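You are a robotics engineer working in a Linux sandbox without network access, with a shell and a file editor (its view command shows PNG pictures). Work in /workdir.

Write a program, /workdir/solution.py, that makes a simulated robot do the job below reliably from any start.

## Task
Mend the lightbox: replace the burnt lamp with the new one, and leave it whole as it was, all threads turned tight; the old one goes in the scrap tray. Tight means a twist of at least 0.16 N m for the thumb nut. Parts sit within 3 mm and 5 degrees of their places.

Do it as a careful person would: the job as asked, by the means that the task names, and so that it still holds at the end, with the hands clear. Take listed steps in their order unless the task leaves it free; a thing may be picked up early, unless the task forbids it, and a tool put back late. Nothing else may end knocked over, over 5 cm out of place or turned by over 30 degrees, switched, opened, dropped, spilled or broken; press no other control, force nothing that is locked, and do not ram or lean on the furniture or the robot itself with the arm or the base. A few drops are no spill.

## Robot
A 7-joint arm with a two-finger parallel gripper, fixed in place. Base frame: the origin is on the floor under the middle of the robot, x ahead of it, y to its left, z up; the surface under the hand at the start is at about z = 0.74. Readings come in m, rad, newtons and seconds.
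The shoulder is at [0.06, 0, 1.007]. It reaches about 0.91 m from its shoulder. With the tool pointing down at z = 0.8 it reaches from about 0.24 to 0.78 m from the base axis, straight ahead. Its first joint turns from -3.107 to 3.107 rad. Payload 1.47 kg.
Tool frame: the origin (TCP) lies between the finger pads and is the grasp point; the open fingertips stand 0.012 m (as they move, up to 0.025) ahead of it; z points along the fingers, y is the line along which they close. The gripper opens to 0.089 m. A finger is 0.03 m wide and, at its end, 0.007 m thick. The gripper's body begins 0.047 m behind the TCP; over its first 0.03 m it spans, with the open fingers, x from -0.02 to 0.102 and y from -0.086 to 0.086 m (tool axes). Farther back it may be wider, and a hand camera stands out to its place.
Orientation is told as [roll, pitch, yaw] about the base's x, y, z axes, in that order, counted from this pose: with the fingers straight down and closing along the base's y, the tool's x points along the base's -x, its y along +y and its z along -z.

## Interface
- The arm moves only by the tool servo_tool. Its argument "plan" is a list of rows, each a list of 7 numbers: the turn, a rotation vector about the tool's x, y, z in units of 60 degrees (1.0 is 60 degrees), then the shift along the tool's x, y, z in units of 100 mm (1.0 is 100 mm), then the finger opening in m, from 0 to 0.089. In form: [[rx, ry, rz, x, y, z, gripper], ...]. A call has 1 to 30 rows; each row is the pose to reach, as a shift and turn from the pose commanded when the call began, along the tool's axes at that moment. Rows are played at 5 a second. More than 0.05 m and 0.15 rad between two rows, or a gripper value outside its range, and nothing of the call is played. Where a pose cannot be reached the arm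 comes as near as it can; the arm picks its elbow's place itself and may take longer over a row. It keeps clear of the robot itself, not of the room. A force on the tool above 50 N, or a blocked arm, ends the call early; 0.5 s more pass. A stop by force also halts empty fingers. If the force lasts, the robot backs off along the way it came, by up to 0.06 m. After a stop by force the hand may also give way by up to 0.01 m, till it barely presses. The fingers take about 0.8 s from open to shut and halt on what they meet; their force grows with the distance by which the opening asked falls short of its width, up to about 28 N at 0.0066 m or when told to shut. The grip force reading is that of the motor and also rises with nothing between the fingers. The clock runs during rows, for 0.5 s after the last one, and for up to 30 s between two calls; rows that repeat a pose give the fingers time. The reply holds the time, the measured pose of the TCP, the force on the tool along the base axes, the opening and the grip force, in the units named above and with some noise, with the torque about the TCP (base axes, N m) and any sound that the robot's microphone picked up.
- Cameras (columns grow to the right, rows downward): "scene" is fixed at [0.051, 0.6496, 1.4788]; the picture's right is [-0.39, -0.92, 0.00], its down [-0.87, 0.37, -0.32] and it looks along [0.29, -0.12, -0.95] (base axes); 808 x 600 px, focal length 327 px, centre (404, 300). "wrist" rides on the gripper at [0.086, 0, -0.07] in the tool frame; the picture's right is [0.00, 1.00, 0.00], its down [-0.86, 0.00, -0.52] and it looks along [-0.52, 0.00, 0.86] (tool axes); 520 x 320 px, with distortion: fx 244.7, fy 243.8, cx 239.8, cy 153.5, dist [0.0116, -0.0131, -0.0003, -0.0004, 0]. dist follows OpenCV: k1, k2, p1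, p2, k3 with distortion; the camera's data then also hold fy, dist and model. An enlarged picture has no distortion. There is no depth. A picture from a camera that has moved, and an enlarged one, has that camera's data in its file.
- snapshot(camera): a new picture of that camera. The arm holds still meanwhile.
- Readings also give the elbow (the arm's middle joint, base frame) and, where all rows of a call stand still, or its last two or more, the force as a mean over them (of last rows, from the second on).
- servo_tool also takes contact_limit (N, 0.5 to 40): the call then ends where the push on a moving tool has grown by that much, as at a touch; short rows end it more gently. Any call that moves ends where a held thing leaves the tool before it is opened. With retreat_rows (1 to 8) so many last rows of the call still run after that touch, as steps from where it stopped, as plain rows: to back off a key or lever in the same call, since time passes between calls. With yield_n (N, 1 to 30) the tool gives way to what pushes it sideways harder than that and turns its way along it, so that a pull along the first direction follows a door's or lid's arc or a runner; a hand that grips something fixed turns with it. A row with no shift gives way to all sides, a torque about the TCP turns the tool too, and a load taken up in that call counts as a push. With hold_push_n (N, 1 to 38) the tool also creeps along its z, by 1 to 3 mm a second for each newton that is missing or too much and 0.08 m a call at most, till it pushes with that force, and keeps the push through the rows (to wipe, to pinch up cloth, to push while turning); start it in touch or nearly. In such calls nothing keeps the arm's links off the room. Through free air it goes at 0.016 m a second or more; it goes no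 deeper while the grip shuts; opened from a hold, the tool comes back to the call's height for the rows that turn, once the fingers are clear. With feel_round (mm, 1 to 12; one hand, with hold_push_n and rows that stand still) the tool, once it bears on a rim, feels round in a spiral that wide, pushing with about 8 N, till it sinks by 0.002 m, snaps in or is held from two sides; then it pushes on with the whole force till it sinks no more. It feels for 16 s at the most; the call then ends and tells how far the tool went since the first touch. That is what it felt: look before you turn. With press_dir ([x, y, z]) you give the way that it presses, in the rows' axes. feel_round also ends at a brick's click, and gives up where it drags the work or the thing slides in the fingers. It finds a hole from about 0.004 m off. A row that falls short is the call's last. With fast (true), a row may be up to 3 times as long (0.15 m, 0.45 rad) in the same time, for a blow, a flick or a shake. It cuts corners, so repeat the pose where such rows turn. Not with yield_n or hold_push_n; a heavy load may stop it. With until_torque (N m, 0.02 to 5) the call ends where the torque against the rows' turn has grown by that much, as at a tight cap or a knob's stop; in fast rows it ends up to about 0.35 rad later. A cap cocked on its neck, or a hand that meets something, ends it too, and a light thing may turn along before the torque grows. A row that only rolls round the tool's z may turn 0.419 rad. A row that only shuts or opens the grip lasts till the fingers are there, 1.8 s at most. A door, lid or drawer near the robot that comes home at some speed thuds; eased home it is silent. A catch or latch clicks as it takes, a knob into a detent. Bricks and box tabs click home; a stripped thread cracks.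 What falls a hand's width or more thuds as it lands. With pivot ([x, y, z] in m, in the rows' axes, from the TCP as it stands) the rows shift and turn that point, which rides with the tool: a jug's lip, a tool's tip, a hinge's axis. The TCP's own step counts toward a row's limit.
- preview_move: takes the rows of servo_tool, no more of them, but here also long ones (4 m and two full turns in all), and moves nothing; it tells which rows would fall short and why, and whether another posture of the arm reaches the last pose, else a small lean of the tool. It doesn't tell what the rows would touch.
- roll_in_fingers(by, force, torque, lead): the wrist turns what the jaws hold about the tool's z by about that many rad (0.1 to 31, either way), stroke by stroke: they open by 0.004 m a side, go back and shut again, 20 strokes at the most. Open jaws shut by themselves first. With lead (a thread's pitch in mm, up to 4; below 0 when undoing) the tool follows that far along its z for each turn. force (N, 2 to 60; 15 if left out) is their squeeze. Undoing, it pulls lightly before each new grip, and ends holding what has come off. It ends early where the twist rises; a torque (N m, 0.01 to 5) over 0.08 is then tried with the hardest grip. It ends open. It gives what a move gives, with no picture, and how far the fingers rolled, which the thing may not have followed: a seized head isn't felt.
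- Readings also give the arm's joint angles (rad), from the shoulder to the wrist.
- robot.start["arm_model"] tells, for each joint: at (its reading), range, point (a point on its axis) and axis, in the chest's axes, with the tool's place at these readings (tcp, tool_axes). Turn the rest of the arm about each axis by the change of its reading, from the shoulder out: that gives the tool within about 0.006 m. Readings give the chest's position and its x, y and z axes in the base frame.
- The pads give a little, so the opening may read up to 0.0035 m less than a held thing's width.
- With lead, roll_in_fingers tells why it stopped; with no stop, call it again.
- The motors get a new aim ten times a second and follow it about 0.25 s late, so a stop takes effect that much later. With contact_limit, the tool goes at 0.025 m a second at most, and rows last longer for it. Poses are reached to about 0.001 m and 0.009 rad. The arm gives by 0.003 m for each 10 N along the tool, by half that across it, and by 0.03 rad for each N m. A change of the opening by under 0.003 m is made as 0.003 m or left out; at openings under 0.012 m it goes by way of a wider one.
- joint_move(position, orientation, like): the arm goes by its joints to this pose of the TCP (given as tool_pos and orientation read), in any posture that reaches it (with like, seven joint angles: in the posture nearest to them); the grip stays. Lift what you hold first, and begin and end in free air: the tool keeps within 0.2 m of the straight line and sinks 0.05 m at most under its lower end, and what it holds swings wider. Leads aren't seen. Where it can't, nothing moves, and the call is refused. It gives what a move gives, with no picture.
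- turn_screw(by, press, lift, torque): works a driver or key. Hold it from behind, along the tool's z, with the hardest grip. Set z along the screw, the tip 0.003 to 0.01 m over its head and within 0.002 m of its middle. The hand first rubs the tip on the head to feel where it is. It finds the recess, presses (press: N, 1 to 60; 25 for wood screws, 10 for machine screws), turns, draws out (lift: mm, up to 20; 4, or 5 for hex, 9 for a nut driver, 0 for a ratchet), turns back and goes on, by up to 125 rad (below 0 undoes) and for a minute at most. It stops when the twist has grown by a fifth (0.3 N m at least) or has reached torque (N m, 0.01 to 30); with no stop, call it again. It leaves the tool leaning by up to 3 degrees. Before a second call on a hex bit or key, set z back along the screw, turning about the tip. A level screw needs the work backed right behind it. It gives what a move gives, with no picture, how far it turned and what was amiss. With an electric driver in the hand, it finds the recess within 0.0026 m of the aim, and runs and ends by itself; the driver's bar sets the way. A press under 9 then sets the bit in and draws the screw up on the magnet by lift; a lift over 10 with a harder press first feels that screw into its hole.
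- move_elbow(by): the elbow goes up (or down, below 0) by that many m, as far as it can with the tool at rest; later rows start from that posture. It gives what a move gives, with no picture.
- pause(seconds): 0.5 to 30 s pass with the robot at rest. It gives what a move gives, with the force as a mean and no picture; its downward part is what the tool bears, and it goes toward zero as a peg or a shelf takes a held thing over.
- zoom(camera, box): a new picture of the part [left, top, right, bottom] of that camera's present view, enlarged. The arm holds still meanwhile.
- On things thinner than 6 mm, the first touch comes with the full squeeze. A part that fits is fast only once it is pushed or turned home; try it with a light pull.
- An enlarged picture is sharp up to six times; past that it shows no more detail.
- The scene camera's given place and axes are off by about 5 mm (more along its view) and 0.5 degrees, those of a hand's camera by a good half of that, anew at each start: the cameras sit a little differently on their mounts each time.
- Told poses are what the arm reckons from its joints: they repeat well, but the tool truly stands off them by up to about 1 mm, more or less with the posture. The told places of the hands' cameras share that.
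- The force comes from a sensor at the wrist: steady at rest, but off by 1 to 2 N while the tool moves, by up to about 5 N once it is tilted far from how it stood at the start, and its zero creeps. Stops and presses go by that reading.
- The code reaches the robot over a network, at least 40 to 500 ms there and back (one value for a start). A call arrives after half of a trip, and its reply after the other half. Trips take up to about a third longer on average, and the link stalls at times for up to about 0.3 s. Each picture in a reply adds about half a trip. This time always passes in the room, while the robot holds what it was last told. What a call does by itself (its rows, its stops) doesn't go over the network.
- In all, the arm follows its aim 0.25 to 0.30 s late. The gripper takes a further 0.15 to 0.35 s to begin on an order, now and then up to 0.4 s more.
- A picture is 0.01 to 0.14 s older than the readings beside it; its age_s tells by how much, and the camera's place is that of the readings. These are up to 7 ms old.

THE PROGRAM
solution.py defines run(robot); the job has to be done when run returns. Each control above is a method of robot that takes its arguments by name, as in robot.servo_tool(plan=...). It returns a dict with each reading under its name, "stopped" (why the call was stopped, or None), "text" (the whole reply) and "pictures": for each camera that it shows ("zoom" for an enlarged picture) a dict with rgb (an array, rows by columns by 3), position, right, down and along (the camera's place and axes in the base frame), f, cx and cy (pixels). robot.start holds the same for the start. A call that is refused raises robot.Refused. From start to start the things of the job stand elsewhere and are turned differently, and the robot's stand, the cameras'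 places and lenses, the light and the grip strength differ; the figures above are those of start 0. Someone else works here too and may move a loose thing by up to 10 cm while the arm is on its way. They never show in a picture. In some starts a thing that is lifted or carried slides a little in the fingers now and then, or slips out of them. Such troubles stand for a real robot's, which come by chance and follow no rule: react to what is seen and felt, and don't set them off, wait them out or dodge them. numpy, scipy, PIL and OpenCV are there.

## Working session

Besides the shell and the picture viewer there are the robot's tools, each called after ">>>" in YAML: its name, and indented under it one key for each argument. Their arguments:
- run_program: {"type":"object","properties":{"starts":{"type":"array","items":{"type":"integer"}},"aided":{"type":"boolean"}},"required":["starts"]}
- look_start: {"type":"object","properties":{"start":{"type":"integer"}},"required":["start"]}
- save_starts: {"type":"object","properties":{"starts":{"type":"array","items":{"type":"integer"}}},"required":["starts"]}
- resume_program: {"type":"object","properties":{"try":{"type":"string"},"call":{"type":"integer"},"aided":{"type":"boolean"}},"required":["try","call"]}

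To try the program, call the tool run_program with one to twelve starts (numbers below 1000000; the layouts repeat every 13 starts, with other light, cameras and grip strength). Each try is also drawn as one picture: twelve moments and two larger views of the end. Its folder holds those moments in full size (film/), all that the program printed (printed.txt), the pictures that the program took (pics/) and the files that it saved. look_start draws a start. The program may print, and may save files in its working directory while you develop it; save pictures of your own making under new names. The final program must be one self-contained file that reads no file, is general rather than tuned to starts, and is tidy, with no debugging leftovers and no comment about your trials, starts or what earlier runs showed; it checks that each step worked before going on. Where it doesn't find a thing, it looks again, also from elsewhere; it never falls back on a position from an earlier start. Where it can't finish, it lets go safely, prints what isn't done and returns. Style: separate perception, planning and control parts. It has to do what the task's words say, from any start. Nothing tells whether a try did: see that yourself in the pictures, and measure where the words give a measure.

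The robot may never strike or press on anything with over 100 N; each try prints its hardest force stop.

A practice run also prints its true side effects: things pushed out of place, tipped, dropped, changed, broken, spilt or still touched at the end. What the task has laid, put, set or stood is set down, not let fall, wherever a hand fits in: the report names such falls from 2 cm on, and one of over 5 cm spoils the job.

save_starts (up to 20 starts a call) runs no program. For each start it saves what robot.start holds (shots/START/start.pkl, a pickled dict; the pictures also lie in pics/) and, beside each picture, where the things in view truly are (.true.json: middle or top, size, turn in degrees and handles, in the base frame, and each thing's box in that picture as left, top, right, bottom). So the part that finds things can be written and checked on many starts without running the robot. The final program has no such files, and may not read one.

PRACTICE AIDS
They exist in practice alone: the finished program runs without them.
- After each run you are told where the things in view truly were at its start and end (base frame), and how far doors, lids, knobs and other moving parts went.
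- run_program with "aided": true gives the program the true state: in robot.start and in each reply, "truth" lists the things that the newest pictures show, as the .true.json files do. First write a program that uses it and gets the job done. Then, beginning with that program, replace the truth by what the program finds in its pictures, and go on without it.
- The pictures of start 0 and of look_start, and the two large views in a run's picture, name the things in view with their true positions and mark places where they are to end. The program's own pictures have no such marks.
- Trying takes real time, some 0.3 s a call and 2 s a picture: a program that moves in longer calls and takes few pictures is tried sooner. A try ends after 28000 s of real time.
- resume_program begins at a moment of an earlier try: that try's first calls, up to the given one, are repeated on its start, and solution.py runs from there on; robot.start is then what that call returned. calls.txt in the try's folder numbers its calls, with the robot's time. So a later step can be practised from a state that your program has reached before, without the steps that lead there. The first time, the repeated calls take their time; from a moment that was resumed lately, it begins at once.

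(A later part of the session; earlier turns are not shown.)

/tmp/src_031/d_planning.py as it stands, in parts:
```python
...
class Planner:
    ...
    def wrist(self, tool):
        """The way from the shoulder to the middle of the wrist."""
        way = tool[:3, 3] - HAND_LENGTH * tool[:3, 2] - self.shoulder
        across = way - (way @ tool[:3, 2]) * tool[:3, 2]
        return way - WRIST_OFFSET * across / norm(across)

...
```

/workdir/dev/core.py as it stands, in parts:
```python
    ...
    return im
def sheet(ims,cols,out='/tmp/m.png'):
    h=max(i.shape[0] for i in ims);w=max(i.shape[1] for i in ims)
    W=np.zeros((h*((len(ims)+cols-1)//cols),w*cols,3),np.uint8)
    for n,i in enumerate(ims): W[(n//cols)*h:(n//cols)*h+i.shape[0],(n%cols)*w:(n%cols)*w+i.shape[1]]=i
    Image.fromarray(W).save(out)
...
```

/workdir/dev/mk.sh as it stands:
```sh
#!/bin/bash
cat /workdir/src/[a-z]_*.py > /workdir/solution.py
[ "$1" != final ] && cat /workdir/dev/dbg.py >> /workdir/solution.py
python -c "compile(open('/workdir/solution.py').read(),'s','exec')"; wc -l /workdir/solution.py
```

>>> run_program:
  starts: [37,38,39,40,41,42,43,44,45,46,47,48]
  aided: false

```text
start 37: the program ran to its end; ended at 960 s after 334 calls; force stops 0; side effects: none; picture: runs/031_start37/film.png
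truly, at the start (base frame, m): lightbox housing middle [0.637, 0.187, 0.768], turned -65.0 degrees; new lamp middle [0.527, 0.045, 0.75], turned 33.0 degrees; sign face middle [0.637, 0.187, 0.765], turned -65.0 degrees; face frame middle [0.637, 0.187, 0.779], turned -65.0 degrees; thumb nut middle [0.592, 0.282, 0.791], turned -65.0 degrees; thumb nut middle [0.682, 0.091, 0.791], turned -65.0 degrees; scrap tray top [0.384, 0.349, 0.744], turned -45.0 degrees; brown mailer right inner wall middle [0.217, 0.437, 0.741], turned to 0.0 degrees (shut 90.0, open 0.0); brown mailer right front ear middle [0.098, 0.427, 0.741], turned to -0.0 degrees (shut 90.0, open 0.0); brown mailer right wall top middle [0.193, 0.462, 0.741], turned to 0.0 degrees (shut 90.0, open 0.0); brown mailer right outer wall middle [0.168, 0.486, 0.741], turned to 0.0 degrees (shut 90.0, open 0.0); scrap tray middle [0.384, 0.349, 0.752], turned -45.0 degrees; brown mailer right back ear middle [0.227, 0.556, 0.741], turned to 0.0 degrees (shut 90.0, open 0.0); brown mailer front wall middle [0.007, 0.516, 0.741], turned to 0.0 degrees (shut 90.0, open 0.0); brown mailer middle [0.072, 0.582, 0.741], turned -45.0 degrees; brown mailer back wall middle [0.138, 0.648, 0.741], turned to -0.0 degrees (shut 90.0, open 0.0)
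truly, at the end (base frame, m): lightbox housing middle [0.634, 0.186, 0.768], turned -65.0 degrees; sign face middle [0.635, 0.187, 0.765], turned -65.0 degrees; face frame middle [0.635, 0.187, 0.779], turned -65.0 degrees; thumb nut middle [0.59, 0.282, 0.791], turned -44.0 degrees; thumb nut middle [0.679, 0.09, 0.791], turned -70.0 degrees; burnt lamp middle [0.383, 0.349, 0.754], turned 44.0 degrees; scrap tray top [0.384, 0.349, 0.744], turned -45.0 degrees; scrap tray middle [0.384, 0.349, 0.752], turned -45.0 degrees; leaflet middle [0.753, 0.41, 0.873], turned -54.0 degrees
truly, parts that move: brown mailer right inner wall turns from 90 (shut) to 0 (open) degrees: 0 at the start, 0 to 0 on the way, 0 at the end; brown mailer right front ear turns from 90 (shut) to 0 (open) degrees: -0 at the start, -0 to -0 on the way, -0 at the end; brown mailer right wall top turns from 90 (shut) to 0 (open) degrees: 0 at the start, 0 to 0 on the way, 0 at the end; brown mailer right outer wall turns from 90 (shut) to 0 (open) degrees: 0 at the start, 0 to 0 on the way, 0 at the end; brown mailer right back ear turns from 90 (shut) to 0 (open) degrees: 0 at the start, 0 to 0 on the way, 0 at the end; brown mailer front wall turns from 90 (shut) to 0 (open) degrees: 0 at the start, 0 to 0 on the way, 0 at the end; brown mailer back wall turns from 90 (shut) to 0 (open) degrees: -0 at the start, -0 to -0 on the way, -0 at the end; brown mailer right lid wing turns from 90 (shut) to 0 (open) degrees: 0 at the start, 0 to 0 on the way, 0 at the end
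The lightbox is mended.

start 38: the program ran to its end; ended at 1057 s after 337 calls; force stops 0; side effects: none; picture: runs/031_start38/film.png
truly, at the start (base frame, m): lightbox housing middle [0.632, 0.003, 0.768], turned -25.0 degrees; new lamp middle [0.715, 0.206, 0.75], turned -45.0 degrees; sign face middle [0.632, 0.003, 0.765], turned -25.0 degrees; face frame middle [0.632, 0.003, 0.779], turned -25.0 degrees; thumb nut middle [0.535, 0.048, 0.791], turned -25.0 degrees; thumb nut middle [0.728, -0.041, 0.791], turned -25.0 degrees; scrap tray top [0.525, 0.278, 0.744], turned -45.0 degrees; brown mailer right inner wall middle [0.358, 0.367, 0.741], turned to 0.0 degrees (shut 90.0, open 0.0); brown mailer right wall top middle [0.334, 0.391, 0.741], turned to 0.0 degrees (shut 90.0, open 0.0); brown mailer right outer wall middle [0.309, 0.415, 0.741], turned to 0.0 degrees (shut 90.0, open 0.0); brown mailer right back ear middle [0.369, 0.486, 0.741], turned to 0.0 degrees (shut 90.0, open 0.0); brown mailer right front ear middle [0.239, 0.356, 0.741], turned to -0.0 degrees (shut 90.0, open 0.0); scrap tray middle [0.525, 0.278, 0.752], turned -45.0 degrees; brown mailer right lid wing middle [0.427, 0.56, 0.741], turned to 0.0 degrees (shut 90.0, open 0.0); brown mailer middle [0.214, 0.511, 0.741], turned -45.0 degrees; brown mailer back wall middle [0.28, 0.577, 0.741], turned to -0.0 degrees (shut 90.0, open 0.0)
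truly, at the end (base frame, m): lightbox housing middle [0.634, 0.003, 0.768], turned -24.0 degrees; sign face middle [0.634, 0.004, 0.765], turned -24.0 degrees; face frame middle [0.634, 0.003, 0.779], turned -24.0 degrees; thumb nut middle [0.537, 0.046, 0.791], turned -37.0 degrees; thumb nut middle [0.731, -0.04, 0.791], turned 105.0 degrees; burnt lamp middle [0.526, 0.281, 0.754], turned 46.0 degrees; scrap tray top [0.526, 0.278, 0.744], turned -45.0 degrees; scrap tray middle [0.526, 0.278, 0.752], turned -45.0 degrees
truly, parts that move: brown mailer right inner wall turns from 90 (shut) to 0 (open) degrees: 0 at the start, 0 to 0 on the way, 0 at the end; brown mailer right wall top turns from 90 (shut) to 0 (open) degrees: 0 at the start, 0 to 0 on the way, 0 at the end; brown mailer right outer wall turns from 90 (shut) to 0 (open) degrees: 0 at the start, 0 to 0 on the way, 0 at the end; brown mailer right back ear turns from 90 (shut) to 0 (open) degrees: 0 at the start, 0 to 0 on the way, 0 at the end; brown mailer right front ear turns from 90 (shut) to 0 (open) degrees: -0 at the start, -0 to -0 on the way, -0 at the end; brown mailer right lid wing turns from 90 (shut) to 0 (open) degrees: 0 at the start, 0 to 0 on the way, 0 at the end; brown mailer back wall turns from 90 (shut) to 0 (open) degrees: -0 at the start, -0 to -0 on the way, -0 at the end; brown mailer front wall turns from 90 (shut) to 0 (open) degrees: 0 at the start, 0 to 0 on the way, 0 at the end
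The lightbox is mended.

start 39: the program ran to its end; ended at 1042 s after 369 calls; force stops 0; side effects: none; picture: runs/031_start39/film.png
truly, at the start (base frame, m): lightbox housing middle [0.442, 0.55, 0.768], turned -14.0 degrees; new lamp middle [0.673, 0.468, 0.75], turned -91.0 degrees; sign face middle [0.442, 0.55, 0.765], turned -14.0 degrees; face frame middle [0.442, 0.55, 0.779], turned -14.0 degrees; thumb nut middle [0.339, 0.575, 0.791], turned -14.0 degrees; thumb nut middle [0.545, 0.524, 0.791], turned -14.0 degrees; scrap tray top [0.225, 0.518, 0.744], turned 0.0 degrees; scrap tray middle [0.225, 0.518, 0.752], turned 0.0 degrees
truly, at the end (base frame, m): lightbox housing middle [0.442, 0.549, 0.768], turned -14.0 degrees; sign face middle [0.441, 0.55, 0.765], turned -14.0 degrees; face frame middle [0.441, 0.55, 0.779], turned -14.0 degrees; thumb nut middle [0.339, 0.575, 0.791], turned -39.0 degrees; thumb nut middle [0.545, 0.523, 0.791], turned 11.0 degrees; burnt lamp middle [0.226, 0.518, 0.754], turned 90.0 degrees; scrap tray top [0.225, 0.518, 0.744], turned 0.0 degrees; scrap tray middle [0.225, 0.518, 0.752], turned 0.0 degrees; brown mailer right inner wall middle [0.044, 0.463, 0.741], turned to 0.0 degrees (shut 90.0, open 0.0); brown mailer right wall top middle [0.01, 0.463, 0.741], turned to 0.0 degrees (shut 90.0, open 0.0)
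truly, parts that move: brown mailer right inner wall turns from 90 (shut) to 0 (open) degrees: 0 at the start, 0 to 0 on the way, 0 at the end; brown mailer right wall top turns from 90 (shut) to 0 (open) degrees: 0 at the start, 0 to 0 on the way, 0 at the end; brown mailer right outer wall turns from 90 (shut) to 0 (open) degrees: 0 at the start, 0 to 0 on the way, 0 at the end; brown mailer right back ear turns from 90 (shut) to 0 (open) degrees: 0 at the start, 0 to 0 on the way, 0 at the end; brown mailer right lid wing turns from 90 (shut) to 0 (open) degrees: 0 at the start, 0 to 0 on the way, 0 at the end; brown mailer back wall turns from 90 (shut) to 0 (open) degrees: -0 at the start, -0 to -0 on the way, -0 at the end; brown mailer lid turns from 90 (shut) to 0 (open) degrees: -0 at the start, -0 to -0 on the way, -0 at the end; brown mailer front wall turns from 90 (shut) to 0 (open) degrees: 0 at the start, 0 to 0 on the way, 0 at the end
The lightbox is mended.

start 40: the program ran to its end; ended at 913 s after 343 calls; force stops 0; side effects: none; picture: runs/031_start40/film.png
truly, at the start (base frame, m): lightbox housing middle [0.631, 0.099, 0.768], turned -20.0 degrees; new lamp middle [0.845, 0.035, 0.75], turned -155.0 degrees; sign face middle [0.631, 0.099, 0.765], turned -20.0 degrees; face frame middle [0.631, 0.099, 0.779], turned -20.0 degrees; thumb nut middle [0.531, 0.136, 0.791], turned -20.0 degrees; thumb nut middle [0.731, 0.063, 0.791], turned -20.0 degrees; scrap tray top [0.455, 0.278, 0.744], turned -45.0 degrees; scrap tray middle [0.455, 0.278, 0.752], turned -45.0 degrees; brown mailer right inner wall middle [0.287, 0.367, 0.741], turned to 0.0 degrees (shut 90.0, open 0.0); brown mailer right wall top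 middle [0.263, 0.391, 0.741], turned to 0.0 degrees (shut 90.0, open 0.0); brown mailer right front ear middle [0.168, 0.356, 0.741], turned to -0.0 degrees (shut 90.0, open 0.0); brown mailer right outer wall middle [0.239, 0.415, 0.741], turned to 0.0 degrees (shut 90.0, open 0.0)
truly, at the end (base frame, m): lightbox housing middle [0.632, 0.099, 0.768], turned -20.0 degrees; sign face middle [0.632, 0.099, 0.765], turned -20.0 degrees; face frame middle [0.632, 0.099, 0.779], turned -20.0 degrees; thumb nut middle [0.532, 0.136, 0.791], turned -25.0 degrees; thumb nut middle [0.731, 0.063, 0.791], turned -25.0 degrees; burnt lamp middle [0.454, 0.28, 0.754], turned 45.0 degrees; scrap tray top [0.455, 0.278, 0.744], turned -45.0 degrees; scrap tray middle [0.455, 0.278, 0.752], turned -45.0 degrees
truly, parts that move: brown mailer right inner wall turns from 90 (shut) to 0 (open) degrees: 0 at the start, 0 to 0 on the way, 0 at the end; brown mailer right wall top turns from 90 (shut) to 0 (open) degrees: 0 at the start, 0 to 0 on the way, 0 at the end; brown mailer right front ear turns from 90 (shut) to 0 (open) degrees: -0 at the start, -0 to -0 on the way, -0 at the end; brown mailer right outer wall turns from 90 (shut) to 0 (open) degrees: 0 at the start, 0 to 0 on the way, 0 at the end; brown mailer right back ear turns from 90 (shut) to 0 (open) degrees: 0 at the start, 0 to 0 on the way, 0 at the end; brown mailer right lid wing turns from 90 (shut) to 0 (open) degrees: 0 at the start, 0 to 0 on the way, 0 at the end; brown mailer back wall turns from 90 (shut) to 0 (open) degrees: -0 at the start, -0 to -0 on the way, -0 at the end; brown mailer front wall turns from 90 (shut) to 0 (open) degrees: 0 at the start, 0 to 0 on the way, 0 at the end
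The lightbox is mended.

start 41: the program ran to its end; ended at 1037 s after 350 calls; force stops 0; side effects: none; picture: runs/031_start41/film.png
truly, at the start (base frame, m): lightbox housing middle [0.712, 0.123, 0.768], turned -5.0 degrees; new lamp middle [0.64, -0.059, 0.75], turned 149.0 degrees; sign face middle [0.712, 0.123, 0.765], turned -5.0 degrees; face frame middle [0.712, 0.123, 0.779], turned -5.0 degrees; thumb nut middle [0.606, 0.132, 0.791], turned -5.0 degrees; thumb nut middle [0.817, 0.114, 0.791], turned -5.0 degrees; scrap tray top [0.49, 0.243, 0.744], turned -45.0 degrees; scrap tray middle [0.49, 0.243, 0.752], turned -45.0 degrees; brown mailer right inner wall middle [0.323, 0.331, 0.741], turned to 0.0 degrees (shut 90.0, open 0.0); brown mailer right wall top middle [0.299, 0.355, 0.741], turned to 0.0 degrees (shut 90.0, open 0.0); brown mailer right back ear middle [0.333, 0.45, 0.741], turned to 0.0 degrees (shut 90.0, open 0.0); brown mailer right outer wall middle [0.274, 0.38, 0.741], turned to 0.0 degrees (shut 90.0, open 0.0); brown mailer right lid wing middle [0.391, 0.525, 0.741], turned to 0.0 degrees (shut 90.0, open 0.0); brown mailer right front ear middle [0.204, 0.321, 0.741], turned to -0.0 degrees (shut 90.0, open 0.0); brown mailer back wall middle [0.244, 0.541, 0.741], turned to -0.0 degrees (shut 90.0, open 0.0); brown mailer middle [0.178, 0.476, 0.741], turned -45.0 degrees
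truly, at the end (base frame, m): lightbox housing middle [0.712, 0.123, 0.768], turned -5.0 degrees; sign face middle [0.713, 0.123, 0.765], turned -5.0 degrees; face frame middle [0.713, 0.123, 0.779], turned -5.0 degrees; thumb nut middle [0.607, 0.132, 0.791], turned 16.0 degrees; thumb nut middle [0.818, 0.114, 0.791], turned -3.0 degrees; burnt lamp middle [0.491, 0.245, 0.754], turned 45.0 degrees; scrap tray top [0.49, 0.243, 0.744], turned -45.0 degrees; scrap tray middle [0.49, 0.243, 0.752], turned -45.0 degrees; brown mailer right inner wall middle [0.323, 0.331, 0.741], turned to 0.0 degrees (shut 90.0, open 0.0); brown mailer right wall top middle [0.299, 0.355, 0.741], turned to 0.0 degrees (shut 90.0, open 0.0); brown mailer right outer wall middle [0.274, 0.38, 0.741], turned to 0.0 degrees (shut 90.0, open 0.0); brown mailer right front ear middle [0.204, 0.321, 0.741], turned to -0.0 degrees (shut 90.0, open 0.0)
truly, parts that move: brown mailer right inner wall turns from 90 (shut) to 0 (open) degrees: 0 at the start, 0 to 0 on the way, 0 at the end; brown mailer right wall top turns from 90 (shut) to 0 (open) degrees: 0 at the start, 0 to 0 on the way, 0 at the end; brown mailer right back ear turns from 90 (shut) to 0 (open) degrees: 0 at the start, 0 to 0 on the way, 0 at the end; brown mailer right outer wall turns from 90 (shut) to 0 (open) degrees: 0 at the start, 0 to 0 on the way, 0 at the end; brown mailer right lid wing turns from 90 (shut) to 0 (open) degrees: 0 at the start, 0 to 0 on the way, 0 at the end; brown mailer right front ear turns from 90 (shut) to 0 (open) degrees: -0 at the start, -0 to -0 on the way, -0 at the end; brown mailer back wall turns from 90 (shut) to 0 (open) degrees: -0 at the start, -0 to -0 on the way, -0 at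 the end; brown mailer lid turns from 90 (shut) to 0 (open) degrees: -0 at the start, -0 to -0 on the way, -0 at the end
The lightbox is mended.

start 42: the program ran to its end; ended at 1051 s after 383 calls; force stops 0; side effects: none; picture: runs/031_start42/film.png
truly, at the start (base frame, m): lightbox housing middle [0.643, 0.233, 0.768], turned -81.0 degrees; new lamp middle [0.722, 0.03, 0.75], turned -154.0 degrees; sign face middle [0.643, 0.233, 0.765], turned -81.0 degrees; face frame middle [0.643, 0.233, 0.779], turned -81.0 degrees; thumb nut middle [0.626, 0.337, 0.791], turned -81.0 degrees; thumb nut middle [0.66, 0.128, 0.791], turned -81.0 degrees; scrap tray top [0.384, 0.349, 0.744], turned -45.0 degrees; scrap tray middle [0.384, 0.349, 0.752], turned -45.0 degrees; brown mailer right inner wall middle [0.217, 0.437, 0.741], turned to 0.0 degrees (shut 90.0, open 0.0); brown mailer right wall top middle [0.193, 0.461, 0.741], turned to 0.0 degrees (shut 90.0, open 0.0); brown mailer right outer wall middle [0.168, 0.486, 0.741], turned to 0.0 degrees (shut 90.0, open 0.0); brown mailer right back ear middle [0.227, 0.556, 0.741], turned to 0.0 degrees (shut 90.0, open 0.0); brown mailer right lid wing middle [0.285, 0.631, 0.741], turned to 0.0 degrees (shut 90.0, open 0.0)
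truly, at the end (base frame, m): lightbox housing middle [0.644, 0.232, 0.768], turned -82.0 degrees; sign face middle [0.645, 0.232, 0.765], turned -82.0 degrees; face frame middle [0.645, 0.232, 0.779], turned -82.0 degrees; thumb nut middle [0.629, 0.337, 0.791], turned -75.0 degrees; thumb nut middle [0.66, 0.128, 0.791], turned -86.0 degrees; burnt lamp middle [0.384, 0.35, 0.754], turned -135.0 degrees; scrap tray top [0.384, 0.349, 0.744], turned -45.0 degrees; scrap tray middle [0.384, 0.349, 0.752], turned -45.0 degrees; brown mailer right inner wall middle [0.217, 0.437, 0.741], turned to 0.0 degrees (shut 90.0, open 0.0)
truly, parts that move: brown mailer right inner wall turns from 90 (shut) to 0 (open) degrees: 0 at the start, 0 to 0 on the way, 0 at the end; brown mailer right wall top turns from 90 (shut) to 0 (open) degrees: 0 at the start, 0 to 0 on the way, 0 at the end; brown mailer right outer wall turns from 90 (shut) to 0 (open) degrees: 0 at the start, 0 to 0 on the way, 0 at the end; brown mailer right back ear turns from 90 (shut) to 0 (open) degrees: 0 at the start, 0 to 0 on the way, 0 at the end; brown mailer right lid wing turns from 90 (shut) to 0 (open) degrees: 0 at the start, 0 to 0 on the way, 0 at the end; brown mailer back wall turns from 90 (shut) to 0 (open) degrees: -0 at the start, -0 to -0 on the way, -0 at the end; brown mailer lid turns from 90 (shut) to 0 (open) degrees: -0 at the start, -0 to -0 on the way, -0 at the end; brown mailer right front ear turns from 90 (shut) to 0 (open) degrees: -0 at the start, -0 to -0 on the way, -0 at the end
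Mishap: the face frame does not go on
The lightbox is mended.

start 43: the program ran to its end; ended at 1049 s after 379 calls; force stops 0; side effects: none; picture: runs/031_start43/film.png
truly, at the start (base frame, m): lightbox housing middle [0.709, 0.06, 0.768], turned 0.0 degrees; new lamp middle [0.886, -0.097, 0.75], turned 68.0 degrees; sign face middle [0.709, 0.06, 0.765], turned 0.0 degrees; face frame middle [0.709, 0.06, 0.779], turned 0.0 degrees; thumb nut middle [0.603, 0.06, 0.791], turned 0.0 degrees; thumb nut middle [0.815, 0.06, 0.791], turned 0.0 degrees; scrap tray top [0.525, 0.207, 0.744], turned -45.0 degrees; brown mailer right wall top middle [0.334, 0.32, 0.741], turned to 0.0 degrees (shut 90.0, open 0.0); brown mailer right outer wall middle [0.309, 0.345, 0.741], turned to 0.0 degrees (shut 90.0, open 0.0); brown mailer right front ear middle [0.239, 0.285, 0.741], turned to -0.0 degrees (shut 90.0, open 0.0); brown mailer right inner wall middle [0.358, 0.296, 0.741], turned to 0.0 degrees (shut 90.0, open 0.0); brown mailer right back ear middle [0.369, 0.415, 0.741], turned to 0.0 degrees (shut 90.0, open 0.0); brown mailer middle [0.214, 0.44, 0.741], turned -45.0 degrees; brown mailer front wall middle [0.148, 0.375, 0.741], turned to 0.0 degrees (shut 90.0, open 0.0); brown mailer back wall middle [0.28, 0.506, 0.741], turned to -0.0 degrees (shut 90.0, open 0.0); brown mailer right lid wing middle [0.427, 0.49, 0.741], turned to 0.0 degrees (shut 90.0, open 0.0)
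truly, at the end (base frame, m): lightbox housing middle [0.71, 0.06, 0.768], turned 0.0 degrees; sign face middle [0.71, 0.06, 0.765], turned 0.0 degrees; face frame middle [0.71, 0.06, 0.779], turned 0.0 degrees; thumb nut middle [0.604, 0.06, 0.791], turned -9.0 degrees; thumb nut middle [0.816, 0.06, 0.791], turned 171.0 degrees; burnt lamp middle [0.524, 0.207, 0.754], turned 45.0 degrees; scrap tray top [0.525, 0.207, 0.744], turned -45.0 degrees; scrap tray middle [0.525, 0.207, 0.752], turned -45.0 degrees; brown mailer right inner wall middle [0.358, 0.296, 0.741], turned to 0.0 degrees (shut 90.0, open 0.0); brown mailer right wall top middle [0.334, 0.32, 0.741], turned to 0.0 degrees (shut 90.0, open 0.0); brown mailer right outer wall middle [0.309, 0.345, 0.741], turned to 0.0 degrees (shut 90.0, open 0.0); brown mailer right front ear middle [0.239, 0.285, 0.741], turned to -0.0 degrees (shut 90.0, open 0.0); leaflet middle [0.868, 0.271, 0.873], turned -41.0 degrees; brown mailer right back ear middle [0.369, 0.415, 0.741], turned to 0.0 degrees (shut 90.0, open 0.0)
truly, parts that move: brown mailer right wall top turns from 90 (shut) to 0 (open) degrees: 0 at the start, 0 to 0 on the way, 0 at the end; brown mailer right outer wall turns from 90 (shut) to 0 (open) degrees: 0 at the start, 0 to 0 on the way, 0 at the end; brown mailer right front ear turns from 90 (shut) to 0 (open) degrees: -0 at the start, -0 to -0 on the way, -0 at the end; brown mailer right inner wall turns from 90 (shut) to 0 (open) degrees: 0 at the start, 0 to 0 on the way, 0 at the end; brown mailer right back ear turns from 90 (shut) to 0 (open) degrees: 0 at the start, 0 to 0 on the way, 0 at the end; brown mailer front wall turns from 90 (shut) to 0 (open) degrees: 0 at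 the start, 0 to 0 on the way, 0 at the end; brown mailer back wall turns from 90 (shut) to 0 (open) degrees: -0 at the start, -0 to -0 on the way, -0 at the end; brown mailer right lid wing turns from 90 (shut) to 0 (open) degrees: 0 at the start, 0 to 0 on the way, 0 at the end
Mishap: it slipped out of the fingers
The lightbox is mended.

start 44: the program ran to its end; ended at 976 s after 368 calls; force stops 0; side effects: none; picture: runs/031_start44/film.png
truly, at the start (base frame, m): lightbox housing middle [0.698, 0.063, 0.768], turned 19.0 degrees; new lamp middle [0.838, -0.027, 0.75], turned -120.0 degrees; sign face middle [0.698, 0.063, 0.765], turned 19.0 degrees; face frame middle [0.698, 0.063, 0.779], turned 19.0 degrees; thumb nut middle [0.598, 0.029, 0.791], turned 19.0 degrees; thumb nut middle [0.799, 0.097, 0.791], turned 19.0 degrees; scrap tray top [0.561, 0.243, 0.744], turned -45.0 degrees; brown mailer right front ear middle [0.274, 0.321, 0.741], turned to -0.0 degrees (shut 90.0, open 0.0); brown mailer right outer wall middle [0.345, 0.38, 0.741], turned to 0.0 degrees (shut 90.0, open 0.0); brown mailer right wall top middle [0.369, 0.355, 0.741], turned to 0.0 degrees (shut 90.0, open 0.0); brown mailer right inner wall middle [0.394, 0.331, 0.741], turned to 0.0 degrees (shut 90.0, open 0.0); brown mailer front wall middle [0.184, 0.41, 0.741], turned to 0.0 degrees (shut 90.0, open 0.0); brown mailer right back ear middle [0.404, 0.45, 0.741], turned to 0.0 degrees (shut 90.0, open 0.0); brown mailer middle [0.249, 0.476, 0.741], turned -45.0 degrees; brown mailer back wall middle [0.315, 0.541, 0.741], turned to -0.0 degrees (shut 90.0, open 0.0); brown mailer right lid wing middle [0.462, 0.525, 0.741], turned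 to 0.0 degrees (shut 90.0, open 0.0)
truly, at the end (base frame, m): lightbox housing middle [0.698, 0.062, 0.768], turned 19.0 degrees; sign face middle [0.698, 0.062, 0.765], turned 19.0 degrees; face frame middle [0.698, 0.062, 0.779], turned 19.0 degrees; thumb nut middle [0.598, 0.028, 0.791], turned 28.0 degrees; thumb nut middle [0.799, 0.096, 0.791], turned 19.0 degrees; burnt lamp middle [0.56, 0.244, 0.754], turned 45.0 degrees; scrap tray top [0.561, 0.243, 0.744], turned -45.0 degrees; scrap tray middle [0.561, 0.243, 0.752], turned -45.0 degrees; brown mailer right inner wall middle [0.394, 0.331, 0.741], turned to 0.0 degrees (shut 90.0, open 0.0); brown mailer right wall top middle [0.369, 0.355, 0.741], turned to 0.0 degrees (shut 90.0, open 0.0); brown mailer right front ear middle [0.274, 0.321, 0.741], turned to -0.0 degrees (shut 90.0, open 0.0); brown mailer right outer wall middle [0.345, 0.38, 0.741], turned to 0.0 degrees (shut 90.0, open 0.0)
truly, parts that move: brown mailer right front ear turns from 90 (shut) to 0 (open) degrees: -0 at the start, -0 to -0 on the way, -0 at the end; brown mailer right outer wall turns from 90 (shut) to 0 (open) degrees: 0 at the start, 0 to 0 on the way, 0 at the end; brown mailer right wall top turns from 90 (shut) to 0 (open) degrees: 0 at the start, 0 to 0 on the way, 0 at the end; brown mailer right inner wall turns from 90 (shut) to 0 (open) degrees: 0 at the start, 0 to 0 on the way, 0 at the end; brown mailer front wall turns from 90 (shut) to 0 (open) degrees: 0 at the start, 0 to 0 on the way, 0 at the end; brown mailer right back ear turns from 90 (shut) to 0 (open) degrees: 0 at the start, 0 to 0 on the way, 0 at the end; brown mailer back wall turns from 90 (shut) to 0 (open) degrees: -0 at the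 start, -0 to -0 on the way, -0 at the end; brown mailer right lid wing turns from 90 (shut) to 0 (open) degrees: 0 at the start, 0 to 0 on the way, 0 at the end
The lightbox is mended.

start 45: the program ran to its end; ended at 1105 s after 359 calls; force stops 0; side effects: none; picture: runs/031_start45/film.png
truly, at the start (base frame, m): lightbox housing middle [0.553, 0.182, 0.768], turned -34.0 degrees; new lamp middle [0.75, 0.223, 0.75], turned -81.0 degrees; sign face middle [0.553, 0.182, 0.765], turned -34.0 degrees; face frame middle [0.553, 0.182, 0.779], turned -34.0 degrees; thumb nut middle [0.465, 0.241, 0.791], turned -34.0 degrees; thumb nut middle [0.641, 0.122, 0.791], turned -34.0 degrees; scrap tray top [0.455, 0.419, 0.744], turned -45.0 degrees; scrap tray middle [0.455, 0.419, 0.752], turned -45.0 degrees
truly, at the end (base frame, m): lightbox housing middle [0.555, 0.183, 0.768], turned -33.0 degrees; sign face middle [0.555, 0.183, 0.765], turned -33.0 degrees; face frame middle [0.555, 0.183, 0.779], turned -33.0 degrees; thumb nut middle [0.466, 0.241, 0.791], turned -26.0 degrees; thumb nut middle [0.643, 0.125, 0.791], turned -47.0 degrees; burnt lamp middle [0.455, 0.421, 0.754], turned 45.0 degrees; scrap tray top [0.455, 0.419, 0.744], turned -45.0 degrees; scrap tray middle [0.455, 0.419, 0.752], turned -45.0 degrees
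truly, parts that move: brown mailer right inner wall turns from 90 (shut) to 0 (open) degrees: 0 at the start, 0 to 0 on the way, 0 at the end; brown mailer right wall top turns from 90 (shut) to 0 (open) degrees: 0 at the start, 0 to 0 on the way, 0 at the end; brown mailer right outer wall turns from 90 (shut) to 0 (open) degrees: 0 at the start, 0 to 0 on the way, 0 at the end; brown mailer right back ear turns from 90 (shut) to 0 (open) degrees: 0 at the start, 0 to 0 on the way, 0 at the end; brown mailer right front ear turns from 90 (shut) to 0 (open) degrees: -0 at the start, -0 to -0 on the way, -0 at the end; brown mailer right lid wing turns from 90 (shut) to 0 (open) degrees: 0 at the start, 0 to 0 on the way, 0 at the end; brown mailer back wall turns from 90 (shut) to 0 (open) degrees: -0 at the start, -0 to -0 on the way, -0 at the end; brown mailer front wall turns from 90 (shut) to 0 (open) degrees: 0 at the start, 0 to 0 on the way, 0 at the end
The lightbox is mended.

start 46: the program ran to its end; ended at 1065 s after 367 calls; force stops 0; side effects: none; picture: runs/031_start46/film.png
truly, at the start (base frame, m): lightbox housing middle [0.728, -0.108, 0.768], turned -63.0 degrees; new lamp middle [0.909, -0.006, 0.75], turned 22.0 degrees; sign face middle [0.728, -0.108, 0.765], turned -63.0 degrees; face frame middle [0.728, -0.108, 0.779], turned -63.0 degrees; thumb nut middle [0.68, -0.014, 0.791], turned -63.0 degrees; thumb nut middle [0.777, -0.202, 0.791], turned -63.0 degrees; scrap tray top [0.557, 0.096, 0.744], turned 123.0 degrees; brown mailer right back ear middle [0.404, 0.38, 0.741], turned to 0.0 degrees (shut 90.0, open 0.0); brown mailer right outer wall middle [0.345, 0.309, 0.741], turned to 0.0 degrees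 (shut 90.0, open 0.0); brown mailer right wall top middle [0.369, 0.285, 0.741], turned to 0.0 degrees (shut 90.0, open 0.0); brown mailer right inner wall middle [0.394, 0.26, 0.741], turned to 0.0 degrees (shut 90.0, open 0.0); brown mailer right lid wing middle [0.462, 0.454, 0.741], turned to 0.0 degrees (shut 90.0, open 0.0); brown mailer back wall middle [0.315, 0.471, 0.741], turned to -0.0 degrees (shut 90.0, open 0.0); brown mailer right front ear middle [0.274, 0.25, 0.741], turned to -0.0 degrees (shut 90.0, open 0.0); brown mailer middle [0.249, 0.405, 0.741], turned -45.0 degrees; brown mailer lid middle [0.38, 0.535, 0.741], turned to -0.0 degrees (shut 90.0, open 0.0)
truly, at the end (base frame, m): lightbox housing middle [0.729, -0.108, 0.768], turned -63.0 degrees; sign face middle [0.729, -0.108, 0.765], turned -63.0 degrees; face frame middle [0.729, -0.108, 0.779], turned -63.0 degrees; thumb nut middle [0.777, -0.203, 0.791], turned -76.0 degrees; burnt lamp middle [0.558, 0.097, 0.754], turned 33.0 degrees; scrap tray top [0.557, 0.096, 0.744], turned 123.0 degrees; scrap tray middle [0.557, 0.096, 0.752], turned 123.0 degrees
truly, parts that move: brown mailer right back ear turns from 90 (shut) to 0 (open) degrees: 0 at the start, 0 to 0 on the way, 0 at the end; brown mailer right outer wall turns from 90 (shut) to 0 (open) degrees: 0 at the start, 0 to 0 on the way, 0 at the end; brown mailer right wall top turns from 90 (shut) to 0 (open) degrees: 0 at the start, 0 to 0 on the way, 0 at the end; brown mailer right inner wall turns from 90 (shut) to 0 (open) degrees: 0 at the start, 0 to 0 on the way, 0 at the end; brown mailer right lid wing turns from 90 (shut) to 0 (open) degrees: 0 at the start, 0 to 0 on the way, 0 at the end; brown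 mailer back wall turns from 90 (shut) to 0 (open) degrees: -0 at the start, -0 to -0 on the way, -0 at the end; brown mailer right front ear turns from 90 (shut) to 0 (open) degrees: -0 at the start, -0 to -0 on the way, -0 at the end; brown mailer lid turns from 90 (shut) to 0 (open) degrees: -0 at the start, -0 to -0 on the way, -0 at the end
The lightbox is mended.

start 47: the program ran to its end; ended at 1019 s after 350 calls; force stops 0; side effects: none; picture: runs/031_start47/film.png
truly, at the start (base frame, m): lightbox housing middle [0.318, 0.603, 0.768], turned 17.0 degrees; new lamp middle [0.378, 0.408, 0.75], turned -14.0 degrees; sign face middle [0.318, 0.603, 0.765], turned 17.0 degrees; face frame middle [0.318, 0.603, 0.779], turned 17.0 degrees; thumb nut middle [0.217, 0.571, 0.791], turned 17.0 degrees; thumb nut middle [0.419, 0.635, 0.791], turned 17.0 degrees; scrap tray top [0.068, 0.531, 0.744], turned 169.0 degrees; scrap tray middle [0.068, 0.531, 0.752], turned 169.0 degrees; brown mailer right inner wall middle [-0.156, 0.463, 0.741], turned to 0.0 degrees (shut 90.0, open 0.0); brown mailer right wall top middle [-0.19, 0.463, 0.741], turned to 0.0 degrees (shut 90.0, open 0.0); brown mailer right outer wall middle [-0.225, 0.463, 0.741], turned to 0.0 degrees (shut 90.0, open 0.0); brown mailer right front ear middle [-0.233, 0.371, 0.741], turned to -0.0 degrees (shut 90.0, open 0.0); brown mailer right back ear middle [-0.232, 0.554, 0.741], turned to 0.0 degrees (shut 90.0, open 0.0)
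truly, at the end (base frame, m): lightbox housing middle [0.317, 0.602, 0.768], turned 17.0 degrees; sign face middle [0.317, 0.602, 0.765], turned 17.0 degrees; face frame middle [0.317, 0.603, 0.779], turned 17.0 degrees; thumb nut middle [0.216, 0.57, 0.791], turned 34.0 degrees; thumb nut middle [0.418, 0.634, 0.791], turned 34.0 degrees; burnt lamp middle [0.069, 0.531, 0.754], turned 80.0 degrees; scrap tray top [0.068, 0.531, 0.744], turned 169.0 degrees; scrap tray middle [0.068, 0.531, 0.752], turned 169.0 degrees; leaflet middle [0.246, 0.822, 0.873], turned -7.0 degrees
truly, parts that move: brown mailer right inner wall turns from 90 (shut) to 0 (open) degrees: 0 at the start, 0 to 0 on the way, 0 at the end; brown mailer right wall top turns from 90 (shut) to 0 (open) degrees: 0 at the start, 0 to 0 on the way, 0 at the end; brown mailer right outer wall turns from 90 (shut) to 0 (open) degrees: 0 at the start, 0 to 0 on the way, 0 at the end; brown mailer right front ear turns from 90 (shut) to 0 (open) degrees: -0 at the start, -0 to -0 on the way, -0 at the end; brown mailer right back ear turns from 90 (shut) to 0 (open) degrees: 0 at the start, 0 to 0 on the way, 0 at the end; brown mailer right lid wing turns from 90 (shut) to 0 (open) degrees: 0 at the start, 0 to 0 on the way, 0 at the end; brown mailer back wall turns from 90 (shut) to 0 (open) degrees: -0 at the start, -0 to -0 on the way, -0 at the end; brown mailer front wall turns from 90 (shut) to 0 (open) degrees: 0 at the start, 0 to 0 on the way, 0 at the end
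The lightbox is mended.

start 48: the program ran to its end; ended at 1090 s after 376 calls; force stops 0; side effects: none; picture: runs/031_start48/film.png
truly, at the start (base frame, m): lightbox housing middle [0.75, 0.144, 0.768], turned -46.0 degrees; new lamp middle [0.895, -0.066, 0.75], turned 28.0 degrees; sign face middle [0.75, 0.144, 0.765], turned -46.0 degrees; face frame middle [0.75, 0.144, 0.779], turned -46.0 degrees; thumb nut middle [0.676, 0.221, 0.791], turned -46.0 degrees; thumb nut middle [0.823, 0.067, 0.791], turned -46.0 degrees; scrap tray top [0.561, 0.243, 0.744], turned -45.0 degrees; scrap tray middle [0.561, 0.243, 0.752], turned -45.0 degrees; brown mailer right inner wall middle [0.394, 0.331, 0.741], turned to 0.0 degrees (shut 90.0, open 0.0); brown mailer right front ear middle [0.274, 0.321, 0.741], turned to -0.0 degrees (shut 90.0, open 0.0); brown mailer right wall top middle [0.369, 0.355, 0.741], turned to 0.0 degrees (shut 90.0, open 0.0); brown mailer right outer wall middle [0.345, 0.38, 0.741], turned to 0.0 degrees (shut 90.0, open 0.0)
truly, at the end (base frame, m): lightbox housing middle [0.749, 0.144, 0.768], turned -46.0 degrees; sign face middle [0.749, 0.144, 0.765], turned -46.0 degrees; face frame middle [0.748, 0.144, 0.779], turned -46.0 degrees; thumb nut middle [0.675, 0.22, 0.791], turned -36.0 degrees; thumb nut middle [0.822, 0.067, 0.791], turned -71.0 degrees; burnt lamp middle [0.561, 0.243, 0.754], turned 45.0 degrees; scrap tray top [0.561, 0.243, 0.744], turned -45.0 degrees; scrap tray middle [0.561, 0.243, 0.752], turned -45.0 degrees; brown mailer right inner wall middle [0.394, 0.331, 0.741], turned to 0.0 degrees (shut 90.0, open 0.0); brown mailer right wall top middle [0.369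, 0.355, 0.741], turned to 0.0 degrees (shut 90.0, open 0.0); brown mailer right front ear middle [0.274, 0.321, 0.741], turned to -0.0 degrees (shut 90.0, open 0.0)
truly, parts that move: brown mailer right inner wall turns from 90 (shut) to 0 (open) degrees: 0 at the start, 0 to 0 on the way, 0 at the end; brown mailer right front ear turns from 90 (shut) to 0 (open) degrees: -0 at the start, -0 to -0 on the way, -0 at the end; brown mailer right wall top turns from 90 (shut) to 0 (open) degrees: 0 at the start, 0 to 0 on the way, 0 at the end; brown mailer right outer wall turns from 90 (shut) to 0 (open) degrees: 0 at the start, 0 to 0 on the way, 0 at the end; brown mailer right back ear turns from 90 (shut) to 0 (open) degrees: 0 at the start, 0 to 0 on the way, 0 at the end; brown mailer right lid wing turns from 90 (shut) to 0 (open) degrees: 0 at the start, 0 to 0 on the way, 0 at the end; brown mailer back wall turns from 90 (shut) to 0 (open) degrees: -0 at the start, -0 to -0 on the way, -0 at the end; brown mailer front wall turns from 90 (shut) to 0 (open) degrees: 0 at the start, 0 to 0 on the way, 0 at the end
The lightbox is mended.
```

```bash
cd /workdir; ls runs/031_start46 runs/031_start46/pics | head -70 | tr '\n' ' '; for s in $(seq 37 48); do echo -n "$s:$(ls runs/031_start$s/pics/*wrist*.png | wc -l) "; done; cat runs/031_start46/printed.txt; head -5 runs/031_start46/calls.txt
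```

```text
runs/031_start46: calls.txt film film.png pics printed.txt solution.py  runs/031_start46/pics: 000_scene.json 000_scene.png 000_wrist.json 000_wrist.png 001_scene.json 001_scene.png 004_wrist.json 004_wrist.png 006_wrist.json 006_wrist.png 009_wrist.json 009_wrist.png 013_wrist.json 013_wrist.png 016_wrist.json 016_wrist.png 018_wrist.json 018_wrist.png 021_wrist.json 021_wrist.png 023_wrist.json 023_wrist.png 033_wrist.json 033_wrist.png 036_wrist.json 036_wrist.png 039_wrist.json 039_wrist.png 042_wrist.json 042_wrist.png 046_wrist.json 046_wrist.png 058_wrist.json 058_wrist.png 118_wrist.json 118_wrist.png 126_wrist.json 126_wrist.png 176_wrist.json 176_wrist.png 183_wrist.json 183_wrist.png 191_wrist.json 191_wrist.png 199_wrist.json 199_wrist.png 207_wrist.json 207_wrist.png 214_wrist.json 214_wrist.png 222_wrist.json 222_wrist.png 224_wrist.json 224_wrist.png 232_wrist.json 232_wrist.png 234_wrist.json 234_wrist.png 240_wrist.json 240_wrist.png 242_wrist.json 37:41 38:41 39:46 40:44 41:43 42:51 43:49 44:46 45:44 46:46 47:43 48:46 The lightbox is mended.
1 0.2 s snapshot
2 13.6 s servo_tool
3 13.9 s snapshot
4 17.9 s servo_tool
5 18.2 s snapshot
```

```bash
cd /workdir; cat > dev/sheet.py <<'E'
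"""sheet.py RUN S...: for each start, the picture with the new lamp seated (most yellow diodes late) and the last wrist picture."""
import sys,glob,cv2,numpy as np,json
run=sys.argv[1]; tiles=[]
for s in sys.argv[2:]:
    fs=sorted(glob.glob(f'/workdir/runs/{run}_start{s}/pics/*wrist.png'))
    def yellow(f):
        im=cv2.imread(f).astype(int); b,g,r=im[...,0],im[...,1],im[...,2]
        return ((r>205)&(g>190)&(r-b>45)&(r-g<25))[:, 150:380].sum()
    n=len(fs); ys=[yellow(f) if i>n*0.45 else 0 for i,f in enumerate(fs)]
    top=max(ys); k=max(i for i,y in enumerate(ys) if y>0.18*top)
    for f in (fs[k],fs[-1]):
        im=cv2.imread(f)[:,90:410]; cv2.putText(im,s+':'+f.split('/')[-1][:3],(3,18),0,.6,(0,255,0),2); tiles.append(cv2.resize(im,(260,260),interpolation=cv2.INTER_AREA))
while len(tiles)%6: tiles.append(tiles[0]*0)
cv2.imwrite('/tmp/m.png',np.vstack([np.hstack(tiles[i:i+6]) for i in range(0,len(tiles),6)]))
E
python dev/sheet.py 031 $(seq 37 48)
```

```text
(no output)
```

View /tmp/m.png

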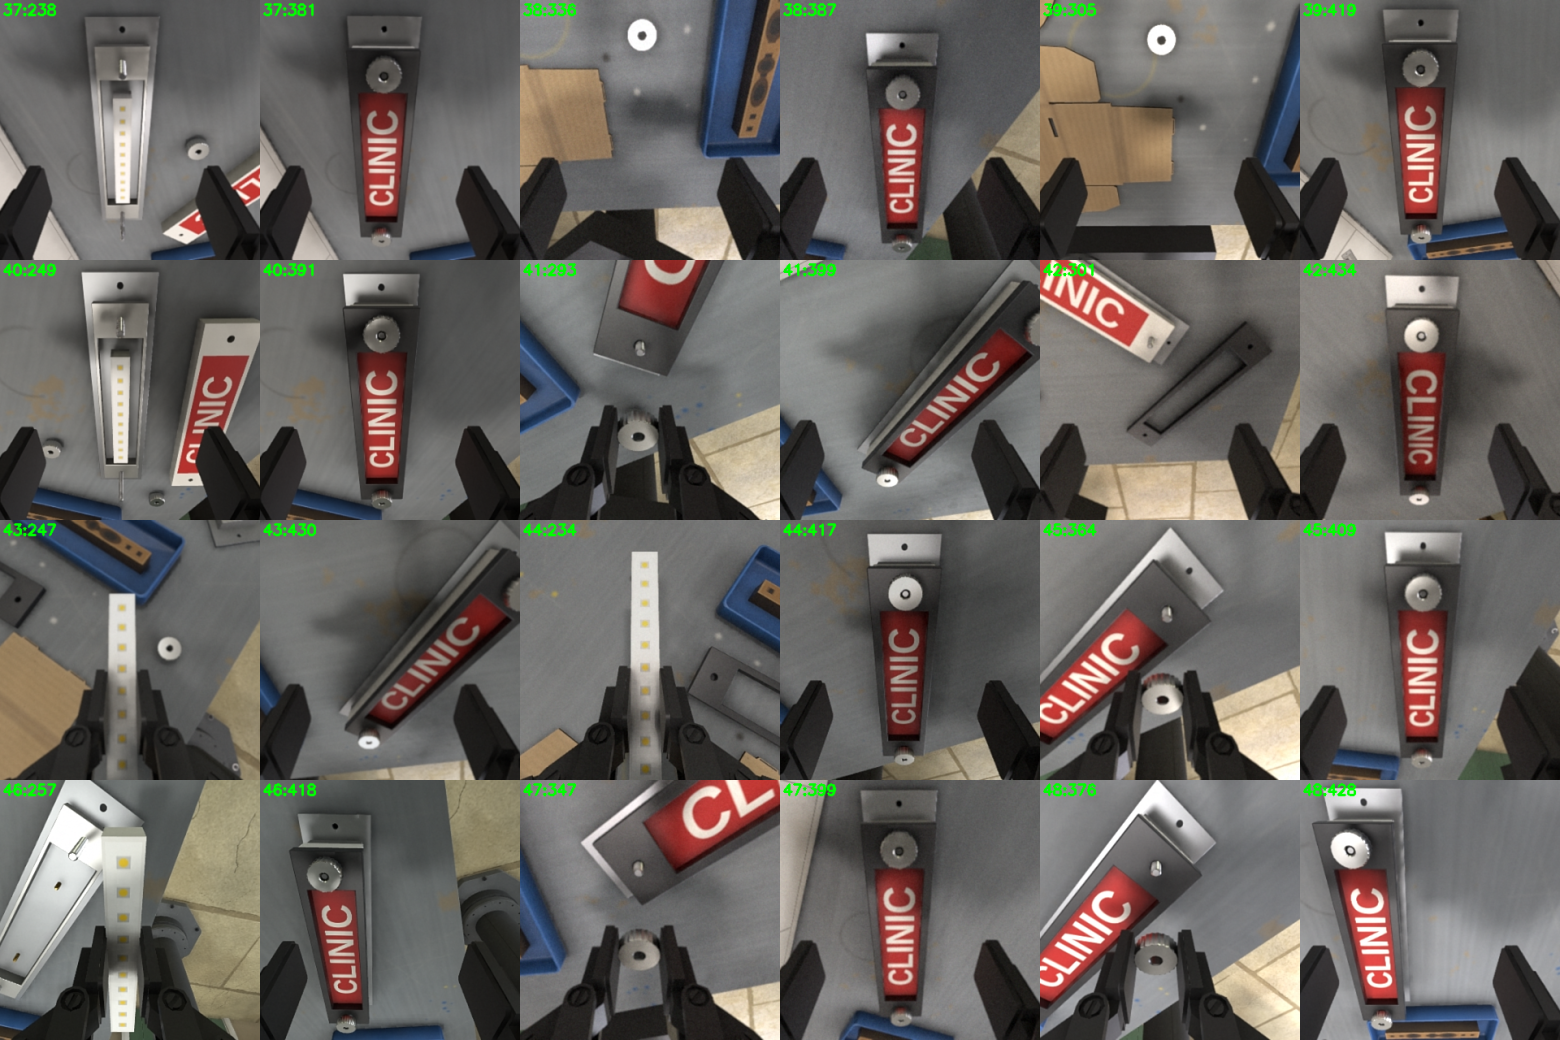

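```bash
cd /workdir; cat > dev/sheet.py <<'E'
"""sheet.py RUN S:BACK...: for each start, the BACK-th wrist picture from the end."""
import sys,glob,cv2,numpy as np
run=sys.argv[1]; tiles=[]
for a in sys.argv[2:]:
    s,k=a.split(':'); f=sorted(glob.glob(f'/workdir/runs/{run}_start{s}/pics/*wrist.png'))[-int(k)]
    im=cv2.imread(f)[:,90:410]; cv2.putText(im,a,(3,18),0,.6,(0,255,0),2); tiles.append(cv2.resize(im,(240,240),interpolation=cv2.INTER_AREA))
while len(tiles)%6: tiles.append(tiles[0]*0)
cv2.imwrite('/tmp/m.png',np.vstack([np.hstack(tiles[i:i+6]) for i in range(0,len(tiles),6)]))
E
python dev/sheet.py 031 37:14 38:14 39:15 40:14 41:15 42:23 43:15 44:15 45:14 46:15 47:15 48:15  42:22 42:19 42:18 42:17 42:16 42:15
```

```text
(no output)
```

View /tmp/m.png

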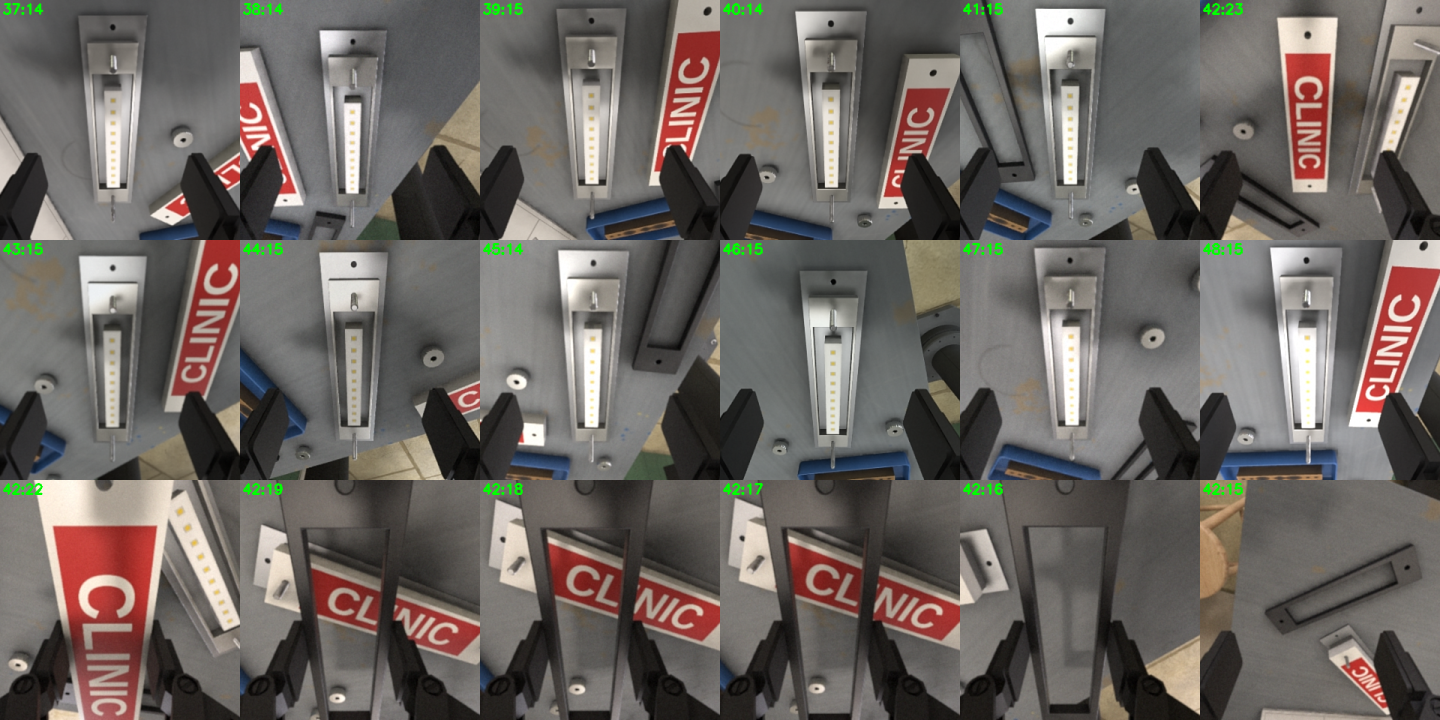

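```bash
cd /workdir; cp solution.py /tmp/final_031.py; dev/mk.sh; python dev/sheet.py 031 43:35 43:34 43:33 43:32 43:31 43:30 43:29 43:28 43:27 43:26 43:25 43:24
```

```text
2169 /workdir/solution.py
```

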